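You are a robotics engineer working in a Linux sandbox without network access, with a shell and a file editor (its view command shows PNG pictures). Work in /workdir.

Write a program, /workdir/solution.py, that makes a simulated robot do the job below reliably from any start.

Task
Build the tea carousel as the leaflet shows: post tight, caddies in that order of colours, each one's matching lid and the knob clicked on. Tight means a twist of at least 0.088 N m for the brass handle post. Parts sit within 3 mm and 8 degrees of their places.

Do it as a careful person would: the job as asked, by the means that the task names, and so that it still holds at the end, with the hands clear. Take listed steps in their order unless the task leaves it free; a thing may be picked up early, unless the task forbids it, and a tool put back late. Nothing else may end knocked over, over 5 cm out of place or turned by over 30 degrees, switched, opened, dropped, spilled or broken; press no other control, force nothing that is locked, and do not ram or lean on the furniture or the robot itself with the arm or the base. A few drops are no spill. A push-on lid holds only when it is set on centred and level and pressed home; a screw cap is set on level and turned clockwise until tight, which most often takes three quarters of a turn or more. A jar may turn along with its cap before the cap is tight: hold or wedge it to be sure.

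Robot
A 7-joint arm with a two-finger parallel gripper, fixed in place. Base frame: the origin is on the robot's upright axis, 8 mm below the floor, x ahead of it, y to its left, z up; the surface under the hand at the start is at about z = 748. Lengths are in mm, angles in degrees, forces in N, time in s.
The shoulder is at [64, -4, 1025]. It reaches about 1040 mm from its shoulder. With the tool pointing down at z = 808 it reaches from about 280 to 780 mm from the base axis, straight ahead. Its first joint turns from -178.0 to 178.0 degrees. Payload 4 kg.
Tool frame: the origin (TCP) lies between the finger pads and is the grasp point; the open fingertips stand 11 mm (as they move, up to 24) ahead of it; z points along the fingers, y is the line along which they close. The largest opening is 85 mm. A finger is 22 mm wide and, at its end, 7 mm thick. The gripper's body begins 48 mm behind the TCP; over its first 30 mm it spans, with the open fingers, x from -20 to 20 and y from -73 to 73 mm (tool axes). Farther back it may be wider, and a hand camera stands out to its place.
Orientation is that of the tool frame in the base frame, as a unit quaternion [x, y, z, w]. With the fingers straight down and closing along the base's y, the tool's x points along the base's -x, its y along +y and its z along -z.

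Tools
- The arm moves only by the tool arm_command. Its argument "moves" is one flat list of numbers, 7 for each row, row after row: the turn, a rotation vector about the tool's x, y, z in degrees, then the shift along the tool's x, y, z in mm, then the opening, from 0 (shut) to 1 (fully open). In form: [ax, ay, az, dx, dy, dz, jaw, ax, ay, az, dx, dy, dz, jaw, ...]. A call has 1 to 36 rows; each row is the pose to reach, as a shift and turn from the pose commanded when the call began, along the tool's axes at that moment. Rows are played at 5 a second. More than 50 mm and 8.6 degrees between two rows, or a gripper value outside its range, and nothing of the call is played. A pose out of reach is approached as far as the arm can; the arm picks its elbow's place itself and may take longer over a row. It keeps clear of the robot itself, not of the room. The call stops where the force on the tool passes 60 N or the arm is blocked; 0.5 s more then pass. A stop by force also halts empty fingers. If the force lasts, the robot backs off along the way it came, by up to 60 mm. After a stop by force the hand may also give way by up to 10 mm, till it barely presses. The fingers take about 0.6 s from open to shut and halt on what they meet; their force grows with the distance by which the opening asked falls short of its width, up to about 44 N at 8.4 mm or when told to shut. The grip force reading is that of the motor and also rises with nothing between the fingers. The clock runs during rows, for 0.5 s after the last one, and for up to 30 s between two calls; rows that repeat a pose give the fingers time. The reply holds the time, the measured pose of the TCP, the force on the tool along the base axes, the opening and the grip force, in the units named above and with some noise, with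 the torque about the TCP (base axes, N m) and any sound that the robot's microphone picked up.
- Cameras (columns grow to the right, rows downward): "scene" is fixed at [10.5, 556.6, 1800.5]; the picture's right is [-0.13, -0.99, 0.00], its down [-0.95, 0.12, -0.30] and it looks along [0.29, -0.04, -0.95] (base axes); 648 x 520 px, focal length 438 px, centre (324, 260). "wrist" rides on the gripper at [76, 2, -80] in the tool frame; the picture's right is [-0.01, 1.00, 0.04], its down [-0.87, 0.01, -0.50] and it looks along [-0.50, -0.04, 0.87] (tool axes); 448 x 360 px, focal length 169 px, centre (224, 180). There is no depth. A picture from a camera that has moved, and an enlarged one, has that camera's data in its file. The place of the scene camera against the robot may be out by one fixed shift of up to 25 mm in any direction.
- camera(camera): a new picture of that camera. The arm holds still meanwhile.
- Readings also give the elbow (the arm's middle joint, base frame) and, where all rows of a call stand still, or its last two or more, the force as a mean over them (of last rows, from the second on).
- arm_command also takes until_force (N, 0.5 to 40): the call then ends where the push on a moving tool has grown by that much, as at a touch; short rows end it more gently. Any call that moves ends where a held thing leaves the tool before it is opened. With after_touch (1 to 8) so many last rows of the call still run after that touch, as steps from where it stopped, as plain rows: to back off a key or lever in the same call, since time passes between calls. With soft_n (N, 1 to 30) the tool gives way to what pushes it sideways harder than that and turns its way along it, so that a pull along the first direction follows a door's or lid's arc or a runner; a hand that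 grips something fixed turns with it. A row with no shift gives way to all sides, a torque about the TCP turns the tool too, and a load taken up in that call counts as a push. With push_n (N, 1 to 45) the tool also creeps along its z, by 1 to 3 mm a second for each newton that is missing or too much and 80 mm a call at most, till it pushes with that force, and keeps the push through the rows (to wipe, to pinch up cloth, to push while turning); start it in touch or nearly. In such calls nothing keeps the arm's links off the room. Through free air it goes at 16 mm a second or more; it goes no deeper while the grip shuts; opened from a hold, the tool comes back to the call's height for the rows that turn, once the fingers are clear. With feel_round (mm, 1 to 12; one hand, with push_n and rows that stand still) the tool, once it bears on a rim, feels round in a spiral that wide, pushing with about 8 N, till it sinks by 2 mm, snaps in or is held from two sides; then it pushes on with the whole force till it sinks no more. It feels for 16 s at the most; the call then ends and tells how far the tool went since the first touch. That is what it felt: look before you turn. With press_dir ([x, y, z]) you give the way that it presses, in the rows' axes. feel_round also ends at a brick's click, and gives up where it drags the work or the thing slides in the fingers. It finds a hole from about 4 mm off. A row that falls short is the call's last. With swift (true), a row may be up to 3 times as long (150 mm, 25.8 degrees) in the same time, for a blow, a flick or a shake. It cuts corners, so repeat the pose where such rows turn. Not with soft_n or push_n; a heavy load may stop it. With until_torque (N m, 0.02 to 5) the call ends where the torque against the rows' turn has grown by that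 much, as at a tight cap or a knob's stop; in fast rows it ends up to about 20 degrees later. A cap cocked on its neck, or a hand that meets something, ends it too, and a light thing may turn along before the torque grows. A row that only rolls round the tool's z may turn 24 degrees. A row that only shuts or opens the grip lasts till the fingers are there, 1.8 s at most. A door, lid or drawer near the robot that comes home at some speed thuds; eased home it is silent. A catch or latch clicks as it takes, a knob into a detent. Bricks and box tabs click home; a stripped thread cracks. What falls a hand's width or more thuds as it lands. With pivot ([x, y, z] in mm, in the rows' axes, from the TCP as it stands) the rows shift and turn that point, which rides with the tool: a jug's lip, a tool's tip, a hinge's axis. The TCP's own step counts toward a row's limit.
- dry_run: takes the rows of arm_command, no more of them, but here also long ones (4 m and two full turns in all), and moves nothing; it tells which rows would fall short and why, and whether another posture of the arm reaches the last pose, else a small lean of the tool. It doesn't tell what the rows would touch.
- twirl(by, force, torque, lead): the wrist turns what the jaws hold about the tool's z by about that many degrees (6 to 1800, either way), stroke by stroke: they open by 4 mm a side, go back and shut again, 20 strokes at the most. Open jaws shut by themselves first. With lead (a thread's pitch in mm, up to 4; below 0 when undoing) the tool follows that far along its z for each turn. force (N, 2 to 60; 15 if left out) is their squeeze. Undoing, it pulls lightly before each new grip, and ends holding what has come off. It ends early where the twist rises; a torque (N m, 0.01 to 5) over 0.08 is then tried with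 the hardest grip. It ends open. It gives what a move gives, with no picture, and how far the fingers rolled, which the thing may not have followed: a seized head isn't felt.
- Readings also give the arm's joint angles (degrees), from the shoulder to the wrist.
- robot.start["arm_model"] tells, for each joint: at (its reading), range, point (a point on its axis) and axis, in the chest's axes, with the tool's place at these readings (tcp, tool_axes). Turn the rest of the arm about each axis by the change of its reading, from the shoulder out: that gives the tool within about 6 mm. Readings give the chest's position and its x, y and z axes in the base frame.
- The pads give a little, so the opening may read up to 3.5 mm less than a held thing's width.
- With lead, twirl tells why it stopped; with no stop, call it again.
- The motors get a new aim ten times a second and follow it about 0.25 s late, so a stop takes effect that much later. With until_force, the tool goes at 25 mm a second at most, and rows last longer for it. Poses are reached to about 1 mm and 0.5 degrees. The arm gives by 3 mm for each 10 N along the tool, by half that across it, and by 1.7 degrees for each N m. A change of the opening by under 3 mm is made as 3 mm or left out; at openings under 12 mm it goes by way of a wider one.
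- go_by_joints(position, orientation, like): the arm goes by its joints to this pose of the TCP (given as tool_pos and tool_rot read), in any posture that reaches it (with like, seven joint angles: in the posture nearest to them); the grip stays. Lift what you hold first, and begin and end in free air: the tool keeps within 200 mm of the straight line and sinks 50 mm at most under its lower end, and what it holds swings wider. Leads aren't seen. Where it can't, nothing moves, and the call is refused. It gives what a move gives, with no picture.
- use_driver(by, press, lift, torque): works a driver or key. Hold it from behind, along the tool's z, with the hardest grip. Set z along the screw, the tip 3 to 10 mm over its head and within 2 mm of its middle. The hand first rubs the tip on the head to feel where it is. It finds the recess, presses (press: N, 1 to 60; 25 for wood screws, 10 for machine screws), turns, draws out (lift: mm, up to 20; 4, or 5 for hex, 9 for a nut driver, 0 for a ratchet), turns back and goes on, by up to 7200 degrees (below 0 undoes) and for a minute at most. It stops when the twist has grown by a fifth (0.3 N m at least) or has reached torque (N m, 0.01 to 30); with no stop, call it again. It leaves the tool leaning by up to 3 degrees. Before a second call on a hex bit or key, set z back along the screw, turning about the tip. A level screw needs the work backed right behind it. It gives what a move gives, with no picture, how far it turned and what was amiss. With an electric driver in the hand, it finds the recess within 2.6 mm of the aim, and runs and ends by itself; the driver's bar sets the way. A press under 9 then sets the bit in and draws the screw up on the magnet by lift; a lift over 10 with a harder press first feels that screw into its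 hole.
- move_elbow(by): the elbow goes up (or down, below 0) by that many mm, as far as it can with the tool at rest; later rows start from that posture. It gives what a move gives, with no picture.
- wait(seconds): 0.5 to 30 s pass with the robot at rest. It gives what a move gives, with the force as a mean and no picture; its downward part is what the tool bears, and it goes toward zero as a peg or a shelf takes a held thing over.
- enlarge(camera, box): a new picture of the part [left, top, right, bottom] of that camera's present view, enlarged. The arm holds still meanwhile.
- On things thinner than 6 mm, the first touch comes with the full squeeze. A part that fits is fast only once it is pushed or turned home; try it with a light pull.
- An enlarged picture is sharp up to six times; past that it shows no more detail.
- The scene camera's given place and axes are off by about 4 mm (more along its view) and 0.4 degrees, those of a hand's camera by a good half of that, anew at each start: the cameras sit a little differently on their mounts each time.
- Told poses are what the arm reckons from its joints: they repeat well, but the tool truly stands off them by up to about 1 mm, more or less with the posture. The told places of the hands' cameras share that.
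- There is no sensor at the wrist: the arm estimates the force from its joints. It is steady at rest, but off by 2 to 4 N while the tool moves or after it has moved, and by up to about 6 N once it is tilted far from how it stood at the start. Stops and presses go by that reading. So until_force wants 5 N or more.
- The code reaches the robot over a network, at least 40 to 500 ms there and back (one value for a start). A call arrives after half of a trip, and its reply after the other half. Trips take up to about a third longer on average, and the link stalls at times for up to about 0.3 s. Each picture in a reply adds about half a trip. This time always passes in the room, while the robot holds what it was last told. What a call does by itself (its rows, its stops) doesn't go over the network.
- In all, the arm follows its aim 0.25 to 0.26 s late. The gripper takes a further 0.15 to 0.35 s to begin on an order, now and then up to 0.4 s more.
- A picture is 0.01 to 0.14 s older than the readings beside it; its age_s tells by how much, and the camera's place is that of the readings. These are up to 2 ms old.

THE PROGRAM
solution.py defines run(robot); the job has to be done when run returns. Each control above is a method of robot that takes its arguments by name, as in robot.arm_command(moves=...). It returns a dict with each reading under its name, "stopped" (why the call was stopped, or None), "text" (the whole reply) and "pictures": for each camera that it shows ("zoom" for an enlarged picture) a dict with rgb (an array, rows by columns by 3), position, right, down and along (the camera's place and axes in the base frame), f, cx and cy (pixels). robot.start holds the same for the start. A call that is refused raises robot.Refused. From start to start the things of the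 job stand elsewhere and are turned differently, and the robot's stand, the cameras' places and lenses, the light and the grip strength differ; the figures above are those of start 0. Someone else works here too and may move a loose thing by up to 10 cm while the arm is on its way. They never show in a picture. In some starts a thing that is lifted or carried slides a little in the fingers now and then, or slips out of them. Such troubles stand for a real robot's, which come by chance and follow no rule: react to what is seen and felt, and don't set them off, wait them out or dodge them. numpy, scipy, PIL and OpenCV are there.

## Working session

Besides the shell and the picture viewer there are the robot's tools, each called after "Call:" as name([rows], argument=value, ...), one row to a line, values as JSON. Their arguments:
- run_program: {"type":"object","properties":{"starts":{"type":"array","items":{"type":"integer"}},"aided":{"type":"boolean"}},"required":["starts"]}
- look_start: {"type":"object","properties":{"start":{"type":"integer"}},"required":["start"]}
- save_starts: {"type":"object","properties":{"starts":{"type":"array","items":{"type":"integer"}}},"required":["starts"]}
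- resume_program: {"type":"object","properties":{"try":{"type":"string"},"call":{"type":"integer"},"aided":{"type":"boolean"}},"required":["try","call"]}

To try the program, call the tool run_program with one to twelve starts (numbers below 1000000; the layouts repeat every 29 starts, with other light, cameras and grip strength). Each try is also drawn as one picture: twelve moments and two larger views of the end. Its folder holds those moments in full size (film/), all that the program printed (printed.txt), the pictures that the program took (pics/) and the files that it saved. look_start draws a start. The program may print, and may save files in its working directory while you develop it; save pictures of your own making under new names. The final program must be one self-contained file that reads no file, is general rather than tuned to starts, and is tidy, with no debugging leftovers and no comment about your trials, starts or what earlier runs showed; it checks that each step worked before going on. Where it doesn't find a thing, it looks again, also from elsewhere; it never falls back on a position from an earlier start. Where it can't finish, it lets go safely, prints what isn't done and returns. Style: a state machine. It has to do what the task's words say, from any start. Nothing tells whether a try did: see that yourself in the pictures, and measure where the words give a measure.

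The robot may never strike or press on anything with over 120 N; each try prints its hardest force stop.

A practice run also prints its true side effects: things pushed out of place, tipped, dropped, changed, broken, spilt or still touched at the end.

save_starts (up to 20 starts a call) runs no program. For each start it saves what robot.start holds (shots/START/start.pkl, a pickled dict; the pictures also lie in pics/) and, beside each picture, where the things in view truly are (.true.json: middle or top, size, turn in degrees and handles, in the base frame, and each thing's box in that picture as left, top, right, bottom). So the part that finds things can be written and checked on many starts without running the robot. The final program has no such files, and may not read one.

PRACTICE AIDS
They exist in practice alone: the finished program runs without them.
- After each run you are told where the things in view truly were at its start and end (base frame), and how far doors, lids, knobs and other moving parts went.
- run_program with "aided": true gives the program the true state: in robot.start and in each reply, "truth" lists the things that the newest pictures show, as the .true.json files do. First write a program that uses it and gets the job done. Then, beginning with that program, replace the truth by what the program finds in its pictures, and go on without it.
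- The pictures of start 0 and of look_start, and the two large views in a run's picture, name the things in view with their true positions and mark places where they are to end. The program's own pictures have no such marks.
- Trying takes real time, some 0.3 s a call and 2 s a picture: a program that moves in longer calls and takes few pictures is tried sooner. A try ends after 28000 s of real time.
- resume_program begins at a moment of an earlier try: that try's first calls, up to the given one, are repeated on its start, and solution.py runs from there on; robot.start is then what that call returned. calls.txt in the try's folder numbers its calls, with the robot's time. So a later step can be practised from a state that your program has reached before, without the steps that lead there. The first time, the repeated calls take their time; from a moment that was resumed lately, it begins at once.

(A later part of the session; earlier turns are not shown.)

Call:
run_program(starts=[2001,2002,2003,2004,2005,2006,2007,2008,2009,2010])

```text
start 2001: the program ran to its end; ended at 1707 s after 711 calls; force stops 0; side effects: none; picture: runs/061_start2001/film.png
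truly, at the start (base frame, mm): marble carousel foot middle [368.0, 583.0, 797.0], turned -176.0 degrees; steel bearing middle [19.0, 633.0, 761.0], turned 129.0 degrees; wooden turntable middle [153.0, 723.0, 778.0], turned 165.0 degrees; red tea caddy middle [671.0, 335.0, 776.0], turned -25.0 degrees; yellow tea caddy middle [258.0, 384.0, 785.0], turned 28.0 degrees; green tea caddy middle [482.0, 267.0, 785.0], turned 81.0 degrees; blue tea caddy middle [536.0, 324.0, 785.0], turned -169.0 degrees; white tea caddy middle [445.0, 149.0, 776.0], turned -165.0 degrees; black tea caddy middle [494.0, 522.0, 785.0], turned 54.0 degrees; brass handle post middle [72.0, 582.0, 768.0], turned 57.0 degrees; wooden knob middle [146.0, 520.0, 771.0], turned 82.0 degrees; red caddy lid middle [403.0, 326.0, 764.0], turned -16.0 degrees; yellow caddy lid middle [175.0, 433.0, 764.0], turned 35.0 degrees; green caddy lid middle [284.0, 307.0, 764.0], turned 60.0 degrees; blue caddy lid middle [417.0, 465.0, 764.0], turned 115.0 degrees; white caddy lid middle [327.0, 300.0, 764.0], turned 21.0 degrees
truly, at the end (base frame, mm): wooden turntable middle [370.0, 587.0, 804.0], turned -135.0 degrees; red tea caddy middle [426.0, 571.0, 819.0], turned 34.0 degrees; yellow tea caddy middle [412.0, 627.0, 819.0], turned 114.0 degrees; green tea caddy middle [356.0, 644.0, 819.0], turned 110.0 degrees; blue tea caddy middle [313.0, 603.0, 819.0], turned -97.0 degrees; white tea caddy middle [328.0, 546.0, 819.0], turned 132.0 degrees; black tea caddy middle [384.0, 529.0, 819.0], turned 171.0 degrees; brass handle post middle [369.0, 587.0, 863.0], turned 62.0 degrees; wooden knob middle [369.0, 587.0, 906.0], turned 16.0 degrees; red caddy lid middle [426.0, 571.0, 845.0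], turned -122.0 degrees; yellow caddy lid middle [412.0, 627.0, 845.0], turned -100.0 degrees; green caddy lid middle [356.0, 644.0, 845.0], turned 31.0 degrees; blue caddy lid middle [313.0, 603.0, 845.0], turned 176.0 degrees; white caddy lid middle [328.0, 546.0, 845.0], turned 98.0 degrees; black caddy lid middle [384.0, 529.0, 845.0], turned -131.0 degrees; tea carousel board middle [288.0, 522.0, 752.0], turned -46.0 degrees
Colours, clockwise from above: green, yellow, red, black, white, blue
The post took a twist of 0.58 N m.
The carousel is built.

start 2002: the program ran to its end; ended at 1453 s after 650 calls; force stops 0; side effects: none; picture: runs/061_start2002/film.png
truly, at the start (base frame, mm): marble carousel foot middle [558.0, 206.0, 803.0], turned -87.0 degrees; steel bearing middle [432.0, 581.0, 753.0], turned 100.0 degrees; wooden turntable middle [623.0, 419.0, 780.0], turned -55.0 degrees; red tea caddy middle [675.0, -31.0, 789.0], turned -8.0 degrees; yellow tea caddy middle [625.0, -189.0, 780.0], turned -97.0 degrees; green tea caddy middle [672.0, 200.0, 789.0], turned 96.0 degrees; blue tea caddy middle [394.0, -58.0, 789.0], turned -80.0 degrees; white tea caddy middle [727.0, -96.0, 780.0], turned 84.0 degrees; black tea caddy middle [671.0, 76.0, 789.0], turned -119.0 degrees; brass handle post middle [388.0, 453.0, 767.0], turned 86.0 degrees; wooden knob middle [416.0, 280.0, 774.0], turned 87.0 degrees; red caddy lid middle [424.0, -206.0, 757.0], turned -88.0 degrees; yellow caddy lid middle [512.0, 71.0, 765.0], turned -170.0 degrees; green caddy lid middle [412.0, -131.0, 765.0], turned 72.0 degrees; blue caddy lid middle [416.0, 155.0, 765.0], turned -61.0 degrees; white caddy lid middle [426.0, 62.0, 765.0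], turned 148.0 degrees
truly, at the end (base frame, mm): wooden turntable middle [558.0, 206.0, 810.0], turned -162.0 degrees; red tea caddy middle [545.0, 142.0, 827.0], turned -64.0 degrees; yellow tea caddy middle [608.0, 162.0, 827.0], turned -94.0 degrees; green tea caddy middle [621.0, 227.0, 827.0], turned -21.0 degrees; blue tea caddy middle [573.0, 271.0, 827.0], turned -77.0 degrees; white tea caddy middle [509.0, 249.0, 827.0], turned -64.0 degrees; black tea caddy middle [497.0, 187.0, 827.0], turned -175.0 degrees; brass handle post middle [558.0, 207.0, 876.0], turned 114.0 degrees; wooden knob middle [558.0, 207.0, 925.0], turned -26.0 degrees; red caddy lid middle [545.0, 142.0, 856.0], turned 35.0 degrees; yellow caddy lid middle [608.0, 162.0, 856.0], turned -137.0 degrees; green caddy lid middle [621.0, 227.0, 856.0], turned 16.0 degrees; blue caddy lid middle [573.0, 271.0, 856.0], turned 48.0 degrees; white caddy lid middle [509.0, 249.0, 856.0], turned -43.0 degrees; black caddy lid middle [497.0, 187.0, 856.0], turned 95.0 degrees; tea carousel board middle [547.0, 190.0, 753.0], turned -91.0 degrees
Colours, clockwise from above: green, yellow, red, black, white, blue
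The post took a twist of 0.61 N m.
The carousel is built.

start 2003: the program ran to its end; ended at 411 s after 163 calls; force stops 3, the hardest at 326 N; side effects: tea knob on the floor; tea black on the floor; picture: runs/061_start2003/film.png
truly, at the start (base frame, mm): marble carousel foot middle [299.0, 637.0, 782.0], turned -89.0 degrees; steel bearing middle [-17.0, 707.0, 745.0], turned -137.0 degrees; wooden turntable middle [162.0, 757.0, 762.0], turned 124.0 degrees; blue tea caddy middle [504.0, 465.0, 769.0], turned -20.0 degrees; yellow tea caddy middle [385.0, 471.0, 769.0], turned 25.0 degrees; green tea caddy middle [468.0, 213.0, 761.0], turned 104.0 degrees; red tea caddy middle [603.0, 361.0, 761.0], turned 62.0 degrees; white tea caddy middle [256.0, 403.0, 769.0], turned -178.0 degrees; black tea caddy middle [103.0, 610.0, 769.0], turned -167.0 degrees; brass handle post middle [89.0, 546.0, 751.0], turned 79.0 degrees; wooden knob middle [-4.0, 651.0, 756.0], turned -75.0 degrees; blue caddy lid middle [291.0, 460.0, 749.0], turned 157.0 degrees; yellow caddy lid middle [297.0, 336.0, 749.0], turned 146.0 degrees; green caddy lid middle [359.0, 260.0, 749.0], turned 165.0 degrees; red caddy lid middle [416.0, 331.0, 749.0], turned -147.0 degrees; white caddy lid middle [329.0, 419.0, 749.0], turned -17.0 degrees
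truly, at the end (base frame, mm): marble carousel foot middle [46.0, 663.0, 782.0], turned -149.0 degrees; steel bearing middle [46.0, 662.0, 764.0], turned 136.0 degrees; wooden turntable middle [185.0, 775.0, 762.0], turned 127.0 degrees; blue tea caddy middle [523.0, 478.0, 769.0], turned -21.0 degrees; yellow tea caddy middle [479.0, 445.0, 769.0], turned 165.0 degrees; green tea caddy middle [468.0, 213.0, 761.0], turned 104.0 degrees; red tea caddy middle [603.0, 361.0, 761.0], turned 62.0 degrees; white tea caddy middle [256.0, 403.0, 769.0], turned -179.0 degrees; brass handle post middle [85.0, 546.0, 751.0], turned 79.0 degrees; blue caddy lid middle [291.0, 460.0, 749.0], turned 157.0 degrees; yellow caddy lid middle [297.0, 337.0, 749.0], turned 146.0 degrees; green caddy lid middle [359.0, 260.0, 749.0], turned 164.0 degrees; red caddy lid middle [402.0, 308.0, 749.0], turned -137.0 degrees; white caddy lid middle [327.0, 421.0, 749.0], turned -17.0 degrees; black caddy lid middle [191.0, 437.0, 749.0], turned 161.0 degrees; tea carousel board middle [250.0, 584.0, 737.0], turned -50.0 degrees
Colours, clockwise from above: green, yellow, blue, black, white, red
Setback in MOUNT (bearing): the bearing does not go on
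Setback in RECOVER (bearing): something is in the way of the bearing
Setback in RECOVER (bearing): something is in the way of the bearing
Setback in RECOVER (bearing): stopped in row 4: the force on the tool passed its limit at 326 N (the readings are from after the stop); the commanded pose is now the measured one
Setback in RECOVER (bearing): something is in the way of the bearing
Setback in RECOVER (bearing): something is in the way of the bearing
Setback in RECOVER (bearing): something is in the way of the bearing
Setback in RECOVER (bearing): something is in the way of the bearing
Setback in RECOVER (bearing): something is in the way of the bearing
Setback in RECOVER (bearing): stopped in row 3: the force on the tool passed its limit at 81 N (the readings are from after the stop); the commanded pose is now the measured one
Not done: bearing, turntable, post, knob, green caddy, yellow caddy, blue caddy, black caddy, white caddy, red caddy, green lid, yellow lid, blue lid, black lid, white lid, red lid

start 2004: the program ran to its end; ended at 1721 s after 715 calls; force stops 0; side effects: none; picture: runs/061_start2004/film.png
truly, at the start (base frame, mm): marble carousel foot middle [265.0, 613.0, 781.0], turned -44.0 degrees; steel bearing middle [-38.0, 764.0, 744.0], turned -101.0 degrees; wooden turntable middle [153.0, 792.0, 761.0], turned -61.0 degrees; red tea caddy middle [555.0, 461.0, 769.0], turned -148.0 degrees; yellow tea caddy middle [354.0, 413.0, 769.0], turned -157.0 degrees; green tea caddy middle [459.0, 659.0, 764.0], turned -89.0 degrees; blue tea caddy middle [504.0, 507.0, 769.0], turned 161.0 degrees; white tea caddy middle [394.0, 207.0, 760.0], turned 119.0 degrees; black tea caddy middle [439.0, 461.0, 769.0], turned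 -50.0 degrees; brass handle post middle [93.0, 600.0, 751.0], turned 158.0 degrees; wooden knob middle [388.0, 544.0, 755.0], turned 84.0 degrees; red caddy lid middle [291.0, 475.0, 747.0], turned -143.0 degrees; yellow caddy lid middle [147.0, 517.0, 747.0], turned -31.0 degrees; green caddy lid middle [537.0, 315.0, 739.0], turned 69.0 degrees; blue caddy lid middle [364.0, 258.0, 747.0], turned -165.0 degrees; white caddy lid middle [439.0, 261.0, 739.0], turned -39.0 degrees
truly, at the end (base frame, mm): wooden turntable middle [264.0, 616.0, 788.0], turned -77.0 degrees; red tea caddy middle [322.0, 599.0, 803.0], turned 45.0 degrees; yellow tea caddy middle [308.0, 656.0, 803.0], turned 94.0 degrees; green tea caddy middle [251.0, 674.0, 803.0], turned -43.0 degrees; blue tea caddy middle [207.0, 633.0, 803.0], turned -128.0 degrees; white tea caddy middle [221.0, 574.0, 803.0], turned -155.0 degrees; black tea caddy middle [278.0, 557.0, 803.0], turned -54.0 degrees; brass handle post middle [265.0, 616.0, 848.0], turned 48.0 degrees; wooden knob middle [265.0, 616.0, 892.0], turned 70.0 degrees; red caddy lid middle [322.0, 599.0, 830.0], turned -128.0 degrees; yellow caddy lid middle [308.0, 656.0, 830.0], turned -17.0 degrees; green caddy lid middle [251.0, 674.0, 830.0], turned -171.0 degrees; blue caddy lid middle [207.0, 633.0, 830.0], turned 59.0 degrees; white caddy lid middle [221.0, 574.0, 830.0], turned -159.0 degrees; black caddy lid middle [278.0, 557.0, 830.0], turned -161.0 degrees; tea carousel board middle [261.0, 602.0, 736.0], turned -50.0 degrees
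Colours, clockwise from above: green, yellow, red, black, white, blue
The post took a twist of 0.32 N m.
The carousel is built.

start 2005: the program ran to its end; ended at 1769 s after 774 calls; force stops 0; side effects: none; picture: runs/061_start2005/film.png
truly, at the start (base frame, mm): marble carousel foot middle [610.0, 368.0, 794.0], turned -12.0 degrees; steel bearing middle [355.0, 673.0, 753.0], turned -122.0 degrees; wooden turntable middle [553.0, 563.0, 772.0], turned 163.0 degrees; green tea caddy middle [528.0, 243.0, 780.0], turned -46.0 degrees; yellow tea caddy middle [670.0, 54.0, 780.0], turned -126.0 degrees; red tea caddy middle [602.0, 179.0, 780.0], turned -103.0 degrees; blue tea caddy middle [541.0, 128.0, 780.0], turned 98.0 degrees; white tea caddy middle [404.0, 266.0, 780.0], turned 28.0 degrees; black tea caddy middle [619.0, 248.0, 780.0], turned -132.0 degrees; brass handle post middle [336.0, 476.0, 757.0], turned 137.0 degrees; wooden knob middle [394.0, 475.0, 765.0], turned -17.0 degrees; green caddy lid middle [376.0, 330.0, 757.0], turned 68.0 degrees; yellow caddy lid middle [420.0, 33.0, 757.0], turned -117.0 degrees; red caddy lid middle [682.0, 8.0, 753.0], turned 13.0 degrees; blue caddy lid middle [391.0, -50.0, 748.0], turned -84.0 degrees; white caddy lid middle [547.0, -45.0, 748.0], turned -48.0 degrees
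truly, at the end (base frame, mm): wooden turntable middle [607.0, 370.0, 801.0], turned 66.0 degrees; green tea caddy middle [645.0, 318.0, 817.0], turned 133.0 degrees; yellow tea caddy middle [671.0, 376.0, 817.0], turned 86.0 degrees; red tea caddy middle [634.0, 429.0, 817.0], turned 164.0 degrees; blue tea caddy middle [568.0, 421.0, 817.0], turned 164.0 degrees; white tea caddy middle [544.0, 363.0, 817.0], turned 88.0 degrees; black tea caddy middle [581.0, 312.0, 817.0], turned -68.0 degrees; brass handle post middle [607.0, 370.0, 866.0], turned -83.0 degrees; wooden knob middle [607.0, 370.0, 913.0], turned -127.0 degrees; green caddy lid middle [645.0, 318.0, 846.0], turned -13.0 degrees; yellow caddy lid middle [671.0, 376.0, 846.0], turned 147.0 degrees; red caddy lid middle [634.0, 429.0, 846.0], turned 121.0 degrees; blue caddy lid middle [568.0, 421.0, 846.0], turned 150.0 degrees; white caddy lid middle [544.0, 363.0, 846.0], turned 20.0 degrees; black caddy lid middle [581.0, 312.0, 846.0], turned 176.0 degrees; tea carousel board middle [502.0, 351.0, 745.0], turned -87.0 degrees
Colours, clockwise from above: red, yellow, green, black, white, blue
The post took a twist of 0.42 N m.
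The carousel is built.

start 2006: the program ran to its end; ended at 1502 s after 691 calls; force stops 0; side effects: none; picture: runs/061_start2006/film.png
truly, at the start (base frame, mm): marble carousel foot middle [348.0, 578.0, 790.0], turned -180.0 degrees; steel bearing middle [-18.0, 654.0, 754.0], turned -159.0 degrees; wooden turntable middle [151.0, 712.0, 770.0], turned 136.0 degrees; green tea caddy middle [597.0, 297.0, 769.0], turned -100.0 degrees; yellow tea caddy middle [598.0, 429.0, 778.0], turned 59.0 degrees; red tea caddy middle [514.0, 484.0, 778.0], turned 114.0 degrees; blue tea caddy middle [415.0, 340.0, 778.0], turned 101.0 degrees; white tea caddy middle [435.0, 490.0, 778.0], turned 0.0 degrees; black tea caddy middle [652.0, 368.0, 769.0], turned -44.0 degrees; brass handle post middle [88.0, 561.0, 761.0], turned -2.0 degrees; wooden knob middle [107.0, 469.0, 764.0], turned -54.0 degrees; green caddy lid middle [411.0, 213.0, 757.0], turned -119.0 degrees; yellow caddy lid middle [312.0, 285.0, 757.0], turned 177.0 degrees; red caddy lid middle [378.0, 406.0, 757.0], turned 146.0 degrees; blue caddy lid middle [218.0, 391.0, 757.0], turned 91.0 degrees; white caddy lid middle [524.0, 211.0, 748.0], turned -11.0 degrees
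truly, at the end (base frame, mm): wooden turntable middle [348.0, 583.0, 796.0], turned 96.0 degrees; green tea caddy middle [401.0, 558.0, 811.0], turned 129.0 degrees; yellow tea caddy middle [396.0, 617.0, 811.0], turned -31.0 degrees; red tea caddy middle [343.0, 641.0, 811.0], turned 57.0 degrees; blue tea caddy middle [296.0, 607.0, 811.0], turned 165.0 degrees; white tea caddy middle [301.0, 550.0, 811.0], turned 49.0 degrees; black tea caddy middle [354.0, 525.0, 811.0], turned -55.0 degrees; brass handle post middle [348.0, 583.0, 855.0], turned 62.0 degrees; wooden knob middle [348.0, 583.0, 898.0], turned -73.0 degrees; green caddy lid middle [401.0, 558.0, 837.0], turned 67.0 degrees; yellow caddy lid middle [396.0, 617.0, 837.0], turned 49.0 degrees; red caddy lid middle [343.0, 641.0, 837.0], turned 107.0 degrees; blue caddy lid middle [296.0, 607.0, 837.0], turned -100.0 degrees; white caddy lid middle [301.0, 550.0, 837.0], turned 39.0 degrees; black caddy lid middle [354.0, 525.0, 837.0], turned 138.0 degrees; tea carousel board middle [264.0, 520.0, 745.0], turned -42.0 degrees
Colours, clockwise from above: red, yellow, green, black, white, blue
The post took a twist of 0.46 N m.
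The carousel is built.

start 2007: the program ran to its end; ended at 1512 s after 707 calls; force stops 0; side effects: none; picture: runs/061_start2007/film.png
truly, at the start (base frame, mm): marble carousel foot middle [286.0, 619.0, 784.0], turned -149.0 degrees; steel bearing middle [12.0, 737.0, 748.0], turned 105.0 degrees; wooden turntable middle [204.0, 806.0, 765.0], turned -155.0 degrees; green tea caddy middle [563.0, 272.0, 764.0], turned 33.0 degrees; yellow tea caddy middle [611.0, 478.0, 772.0], turned -80.0 degrees; red tea caddy middle [636.0, 421.0, 772.0], turned 48.0 degrees; blue tea caddy middle [508.0, 558.0, 772.0], turned 121.0 degrees; white tea caddy middle [484.0, 460.0, 772.0], turned 67.0 degrees; black tea caddy middle [436.0, 495.0, 772.0], turned 50.0 degrees; brass handle post middle [330.0, 481.0, 755.0], turned 140.0 degrees; wooden knob middle [291.0, 438.0, 759.0], turned -96.0 degrees; green caddy lid middle [379.0, 299.0, 751.0], turned 32.0 degrees; yellow caddy lid middle [466.0, 283.0, 751.0], turned -15.0 degrees; red caddy lid middle [431.0, 694.0, 751.0], turned -110.0 degrees; blue caddy lid middle [219.0, 510.0, 751.0], turned -56.0 degrees; white caddy lid middle [516.0, 364.0, 751.0], turned -28.0 degrees
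truly, at the end (base frame, mm): wooden turntable middle [295.0, 615.0, 791.0], turned 102.0 degrees; green tea caddy middle [350.0, 596.0, 806.0], turned -107.0 degrees; yellow tea caddy middle [339.0, 653.0, 806.0], turned 79.0 degrees; red tea caddy middle [284.0, 671.0, 806.0], turned -124.0 degrees; blue tea caddy middle [240.0, 633.0, 806.0], turned 102.0 degrees; white tea caddy middle [251.0, 576.0, 806.0], turned 139.0 degrees; black tea caddy middle [307.0, 558.0, 806.0], turned 165.0 degrees; brass handle post middle [294.0, 615.0, 850.0], turned 162.0 degrees; wooden knob middle [294.0, 615.0, 892.0], turned 88.0 degrees; green caddy lid middle [350.0, 596.0, 832.0], turned 135.0 degrees; yellow caddy lid middle [339.0, 653.0, 832.0], turned 58.0 degrees; red caddy lid middle [284.0, 671.0, 832.0], turned 140.0 degrees; blue caddy lid middle [240.0, 633.0, 832.0], turned 48.0 degrees; white caddy lid middle [251.0, 576.0, 832.0], turned -150.0 degrees; black caddy lid middle [307.0, 558.0, 832.0], turned 37.0 degrees; tea carousel board middle [315.0, 590.0, 740.0], turned -49.0 degrees
Colours, clockwise from above: red, yellow, green, black, white, blue
The post took a twist of 0.48 N m.
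The carousel is built.

start 2008: the program ran to its end; ended at 1907 s after 697 calls; force stops 0; side effects: none; picture: runs/061_start2008/film.png
truly, at the start (base frame, mm): marble carousel foot middle [213.0, 552.0, 792.0], turned -27.0 degrees; steel bearing middle [-117.0, 649.0, 751.0], turned 111.0 degrees; wooden turntable middle [74.0, 686.0, 771.0], turned 9.0 degrees; red tea caddy middle [378.0, 616.0, 762.0], turned -41.0 degrees; yellow tea caddy middle [297.0, 444.0, 779.0], turned 142.0 degrees; green tea caddy middle [281.0, 628.0, 779.0], turned -131.0 degrees; blue tea caddy middle [484.0, 281.0, 770.0], turned -24.0 degrees; white tea caddy middle [562.0, 334.0, 770.0], turned -127.0 degrees; black tea caddy middle [434.0, 491.0, 779.0], turned 57.0 degrees; brass handle post middle [155.0, 451.0, 761.0], turned 75.0 degrees; wooden knob middle [39.0, 543.0, 765.0], turned 31.0 degrees; red caddy lid middle [228.0, 324.0, 757.0], turned -180.0 degrees; yellow caddy lid middle [248.0, 409.0, 757.0], turned 103.0 degrees; green caddy lid middle [419.0, 178.0, 748.0], turned -142.0 degrees; blue caddy lid middle [361.0, 411.0, 757.0], turned -55.0 degrees; white caddy lid middle [544.0, 438.0, 756.0], turned 50.0 degrees
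truly, at the end (base frame, mm): wooden turntable middle [211.0, 552.0, 798.0], turned -98.0 degrees; red tea caddy middle [163.0, 590.0, 814.0], turned 119.0 degrees; yellow tea caddy middle [155.0, 530.0, 814.0], turned -16.0 degrees; green tea caddy middle [203.0, 492.0, 814.0], turned 42.0 degrees; blue tea caddy middle [259.0, 516.0, 814.0], turned 179.0 degrees; white tea caddy middle [268.0, 576.0, 814.0], turned 45.0 degrees; black tea caddy middle [219.0, 613.0, 814.0], turned 153.0 degrees; brass handle post middle [212.0, 553.0, 861.0], turned -77.0 degrees; wooden knob middle [212.0, 553.0, 905.0], turned 88.0 degrees; red caddy lid middle [163.0, 590.0, 842.0], turned 128.0 degrees; yellow caddy lid middle [155.0, 530.0, 842.0], turned -24.0 degrees; green caddy lid middle [203.0, 492.0, 842.0], turned 1.0 degrees; blue caddy lid middle [259.0, 516.0, 842.0], turned -94.0 degrees; white caddy lid middle [268.0, 576.0, 842.0], turned 13.0 degrees; black caddy lid middle [219.0, 613.0, 842.0], turned -118.0 degrees; tea carousel board middle [212.0, 518.0, 745.0], turned -41.0 degrees
Colours, clockwise from above: green, yellow, red, black, white, blue
The post took a twist of 0.32 N m.
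The carousel is built.

start 2009: the program ran to its end; ended at 1834 s after 794 calls; force stops 0; side effects: none; picture: runs/061_start2009/film.png
truly, at the start (base frame, mm): marble carousel foot middle [404.0, 528.0, 792.0], turned -67.0 degrees; steel bearing middle [124.0, 699.0, 753.0], turned 127.0 degrees; wooden turntable middle [282.0, 732.0, 771.0], turned -65.0 degrees; green tea caddy middle [524.0, 566.0, 779.0], turned 177.0 degrees; yellow tea caddy middle [460.0, 434.0, 779.0], turned -17.0 degrees; red tea caddy middle [690.0, 471.0, 762.0], turned 128.0 degrees; blue tea caddy middle [538.0, 120.0, 770.0], turned 169.0 degrees; white tea caddy middle [743.0, 319.0, 775.0], turned -42.0 degrees; black tea caddy middle [579.0, 353.0, 779.0], turned 98.0 degrees; brass handle post middle [321.0, 437.0, 761.0], turned -116.0 degrees; wooden knob middle [169.0, 626.0, 764.0], turned 50.0 degrees; green caddy lid middle [396.0, 281.0, 757.0], turned -166.0 degrees; yellow caddy lid middle [572.0, 468.0, 757.0], turned 176.0 degrees; red caddy lid middle [467.0, 172.0, 757.0], turned -166.0 degrees; blue caddy lid middle [339.0, 354.0, 757.0], turned -149.0 degrees; white caddy lid middle [644.0, 256.0, 755.0], turned -43.0 degrees
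truly, at the end (base frame, mm): wooden turntable middle [406.0, 530.0, 799.0], turned -36.0 degrees; yellow tea caddy middle [464.0, 555.0, 815.0], turned -165.0 degrees; red tea caddy middle [413.0, 592.0, 815.0], turned 71.0 degrees; blue tea caddy middle [355.0, 566.0, 815.0], turned -64.0 degrees; white tea caddy middle [349.0, 504.0, 815.0], turned -8.0 degrees; black tea caddy middle [399.0, 467.0, 815.0], turned -135.0 degrees; brass handle post middle [405.0, 530.0, 863.0], turned 111.0 degrees; wooden knob middle [405.0, 530.0, 909.0], turned -71.0 degrees; green caddy lid middle [456.0, 493.0, 844.0], turned 39.0 degrees; yellow caddy lid middle [464.0, 555.0, 844.0], turned -145.0 degrees; red caddy lid middle [413.0, 592.0, 844.0], turned -156.0 degrees; blue caddy lid middle [355.0, 566.0, 844.0], turned -122.0 degrees; white caddy lid middle [349.0, 504.0, 844.0], turned 11.0 degrees; black caddy lid middle [399.0, 467.0, 844.0], turned 93.0 degrees; tea carousel board middle [394.0, 513.0, 744.0], turned -52.0 degrees; tea carousel leaflet middle [578.0, 790.0, 873.0], turned -56.0 degrees
Colours, clockwise from above: red, yellow, green, black, white, blue
The post took a twist of 0.72 N m.
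The carousel is built.

start 2010: the program ran to its end; ended at 1686 s after 735 calls; force stops 0; side effects: none; picture: runs/061_start2010/film.png
truly, at the start (base frame, mm): marble carousel foot middle [264.0, 577.0, 787.0], turned -120.0 degrees; steel bearing middle [-19.0, 743.0, 750.0], turned 94.0 degrees; wooden turntable middle [165.0, 810.0, 767.0], turned 91.0 degrees; red tea caddy middle [440.0, 243.0, 766.0], turned 54.0 degrees; yellow tea caddy middle [388.0, 508.0, 774.0], turned -169.0 degrees; green tea caddy middle [475.0, 618.0, 770.0], turned -39.0 degrees; blue tea caddy middle [623.0, 411.0, 766.0], turned 43.0 degrees; white tea caddy middle [280.0, 469.0, 774.0], turned -67.0 degrees; black tea caddy middle [376.0, 685.0, 774.0], turned 75.0 degrees; brass handle post middle [94.0, 638.0, 757.0], turned 134.0 degrees; wooden knob middle [100.0, 571.0, 761.0], turned 104.0 degrees; red caddy lid middle [371.0, 275.0, 753.0], turned 171.0 degrees; yellow caddy lid middle [354.0, 436.0, 753.0], turned 122.0 degrees; green caddy lid middle [406.0, 344.0, 753.0], turned -64.0 degrees; blue caddy lid middle [229.0, 434.0, 753.0], turned -44.0 degrees; white caddy lid middle [152.0, 532.0, 753.0], turned -95.0 degrees
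truly, at the end (base frame, mm): wooden turntable middle [264.0, 579.0, 794.0], turned 23.0 degrees; red tea caddy middle [310.0, 543.0, 809.0], turned -136.0 degrees; yellow tea caddy middle [318.0, 602.0, 809.0], turned 59.0 degrees; green tea caddy middle [271.0, 638.0, 809.0], turned 163.0 degrees; blue tea caddy middle [216.0, 615.0, 809.0], turned 33.0 degrees; white tea caddy middle [208.0, 556.0, 809.0], turned -106.0 degrees; black tea caddy middle [256.0, 520.0, 809.0], turned 34.0 degrees; brass handle post middle [264.0, 579.0, 854.0], turned -171.0 degrees; wooden knob middle [264.0, 579.0, 897.0], turned -78.0 degrees; red caddy lid middle [310.0, 543.0, 835.0], turned 30.0 degrees; yellow caddy lid middle [318.0, 602.0, 835.0], turned 175.0 degrees; green caddy lid middle [271.0, 638.0, 835.0], turned 20.0 degrees; blue caddy lid middle [216.0, 615.0, 835.0], turned -20.0 degrees; white caddy lid middle [208.0, 556.0, 835.0], turned -130.0 degrees; black caddy lid middle [256.0, 520.0, 835.0], turned 111.0 degrees; tea carousel board middle [251.0, 607.0, 742.0], turned -47.0 degrees
Colours, clockwise from above: green, yellow, red, black, white, blue
Setback in PICK (turntable): the turntable is not where it was expected
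The post took a twist of 0.35 N m.
The carousel is built.
```

```bash
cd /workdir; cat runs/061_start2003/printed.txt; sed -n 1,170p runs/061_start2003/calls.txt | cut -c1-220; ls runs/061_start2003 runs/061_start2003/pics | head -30
```

```text
Colours, clockwise from above: green, yellow, blue, black, white, red
Setback in MOUNT (bearing): the bearing does not go on
Setback in RECOVER (bearing): something is in the way of the bearing
Setback in RECOVER (bearing): something is in the way of the bearing
Setback in RECOVER (bearing): stopped in row 4: the force on the tool passed its limit at 326 N (the readings are from after the stop); the commanded pose is now the measured one
Setback in RECOVER (bearing): something is in the way of the bearing
Setback in RECOVER (bearing): something is in the way of the bearing
Setback in RECOVER (bearing): something is in the way of the bearing
Setback in RECOVER (bearing): something is in the way of the bearing
Setback in RECOVER (bearing): something is in the way of the bearing
Setback in RECOVER (bearing): stopped in row 3: the force on the tool passed its limit at 81 N (the readings are from after the stop); the commanded pose is now the measured one
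Not done: bearing, turntable, post, knob, green caddy, yellow caddy, blue caddy, black caddy, white caddy, red caddy, green lid, yellow lid, blue lid, black lid, white lid, red lid
1 0.1 s camera
2 1.3 s arm_command
3 7.2 s arm_command
4 7.5 s camera
5 7.8 s enlarge
6 8.2 s enlarge
7 8.6 s enlarge
8 8.9 s enlarge
9 9.5 s enlarge
10 9.9 s enlarge
11 10.2 s enlarge
12 10.6 s enlarge
13 11.0 s enlarge
14 14.7 s arm_command
15 48.0 s arm_command
16 48.2 s enlarge
17 52.2 s arm_command
18 52.5 s enlarge
19 57.3 s arm_command
20 57.5 s enlarge
21 60.7 s arm_command
22 61.0 s enlarge
23 65.5 s arm_command
24 65.7 s enlarge
25 68.9 s arm_command
26 69.1 s enlarge
27 76.5 s arm_command
28 76.8 s enlarge
29 82.7 s arm_command
30 83.0 s enlarge
31 86.0 s arm_command
32 86.3 s enlarge
33 90.0 s arm_command
34 91.4 s arm_command
35 91.6 s enlarge
36 95.5 s arm_command
37 96.8 s arm_command
38 97.1 s enlarge
39 102.3 s arm_command
40 103.6 s arm_command
41 103.9 s enlarge
42 109.0 s arm_command
43 109.3 s enlarge
44 114.3 s arm_command
45 115.7 s arm_command
46 116.0 s enlarge
47 119.5 s arm_command
48 119.7 s enlarge
49 122.5 s arm_command
50 122.8 s enlarge
51 126.2 s arm_command
52 126.4 s enlarge
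53 129.6 s arm_command
54 129.8 s enlarge
55 133.1 s arm_command
56 133.4 s enlarge
57 138.2 s arm_command
58 138.4 s enlarge
59 142.1 s arm_command
60 142.5 s enlarge
61 147.5 s arm_command
62 147.8 s enlarge
63 152.6 s arm_command
64 152.8 s enlarge
65 160.0 s arm_command
66 160.3 s camera
67 160.7 s enlarge
68 161.1 s enlarge
69 161.4 s enlarge
70 161.8 s enlarge
71 162.1 s enlarge
72 162.5 s enlarge
73 162.9 s enlarge
74 163.3 s enlarge
75 163.6 s enlarge
76 167.3 s arm_command
77 178.4 s arm_command
78 179.7 s arm_command
79 180.0 s enlarge
80 184.6 s arm_command
81 185.9 s arm_command
82 188.2 s arm_command
83 190.1 s arm_command
84 190.3 s enlarge
85 197.5 s arm_command
86 198.8 s arm_command
87 199.1 s enlarge
88 200.8 s arm_command
89 202.1 s arm_command
90 203.5 s arm_command
91 204.8 s arm_command
92 209.4 s arm_command
93 211.0 s arm_command
94 212.5 s arm_command
95 229.9 s arm_command
96 231.2 s arm_command
97 232.6 s arm_command
98 250.0 s arm_command
99 251.3 s arm_command
100 252.9 s arm_command
101 270.2 s arm_command
102 271.6 s arm_command
103 273.1 s arm_command
104 274.6 s arm_command
105 276.6 s arm_command
106 282.1 s arm_command
107 284.2 s arm_command
108 285.8 s arm_command
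109 286.0 s enlarge
110 290.1 s arm_command
111 292.1 s arm_command
112 297.9 s arm_command
113 301.0 s arm_command
114 302.5 s arm_command
115 302.7 s enlarge
116 304.5 s arm_command
117 306.5 s arm_command
118 312.8 s arm_command
119 314.2 s arm_command
120 315.7 s arm_command
121 317.7 s arm_command
122 320.9 s arm_command
123 323.9 s arm_command
124 325.4 s arm_command
125 325.6 s enlarge
126 327.4 s arm_command
127 329.4 s arm_command
128 335.7 s arm_command
129 337.0 s arm_command
130 339.1 s arm_command
131 340.7 s arm_command
132 341.0 s enlarge
133 342.7 s arm_command
134 344.9 s arm_command
135 349.8 s arm_command
136 351.8 s arm_command
137 353.4 s arm_command
138 354.9 s arm_command
139 355.1 s enlarge
140 356.9 s arm_command
141 358.9 s arm_command
142 363.7 s arm_command
143 365.4 s arm_command
144 367.0 s arm_command
145 367.3 s enlarge
146 369.1 s arm_command
147 371.1 s arm_command
148 378.6 s arm_command
149 380.7 s arm_command
150 382.2 s arm_command
151 382.5 s enlarge
152 384.2 s arm_command
153 386.2 s arm_command
154 393.9 s arm_command
155 395.2 s arm_command
156 396.7 s arm_command
157 398.8 s arm_command
158 401.7 s arm_command
159 403.0 s arm_command
160 404.5 s arm_command
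161 406.3 s arm_command
162 409.1 s arm_command
163 411.0 s arm_command
runs/061_start2003:
calls.txt
film
film.png
pics
printed.txt
solution.py

runs/061_start2003/pics:
000_scene.json
000_scene.png
000_wrist.json
000_wrist.png
001_wrist.json
001_wrist.png
005_scene.json
005_scene.png
006_zoom.json
006_zoom.png
007_zoom.json
007_zoom.png
008_zoom.json
008_zoom.png
009_zoom.json
009_zoom.png
010_zoom.json
010_zoom.png
011_zoom.json
011_zoom.png
012_zoom.json
```

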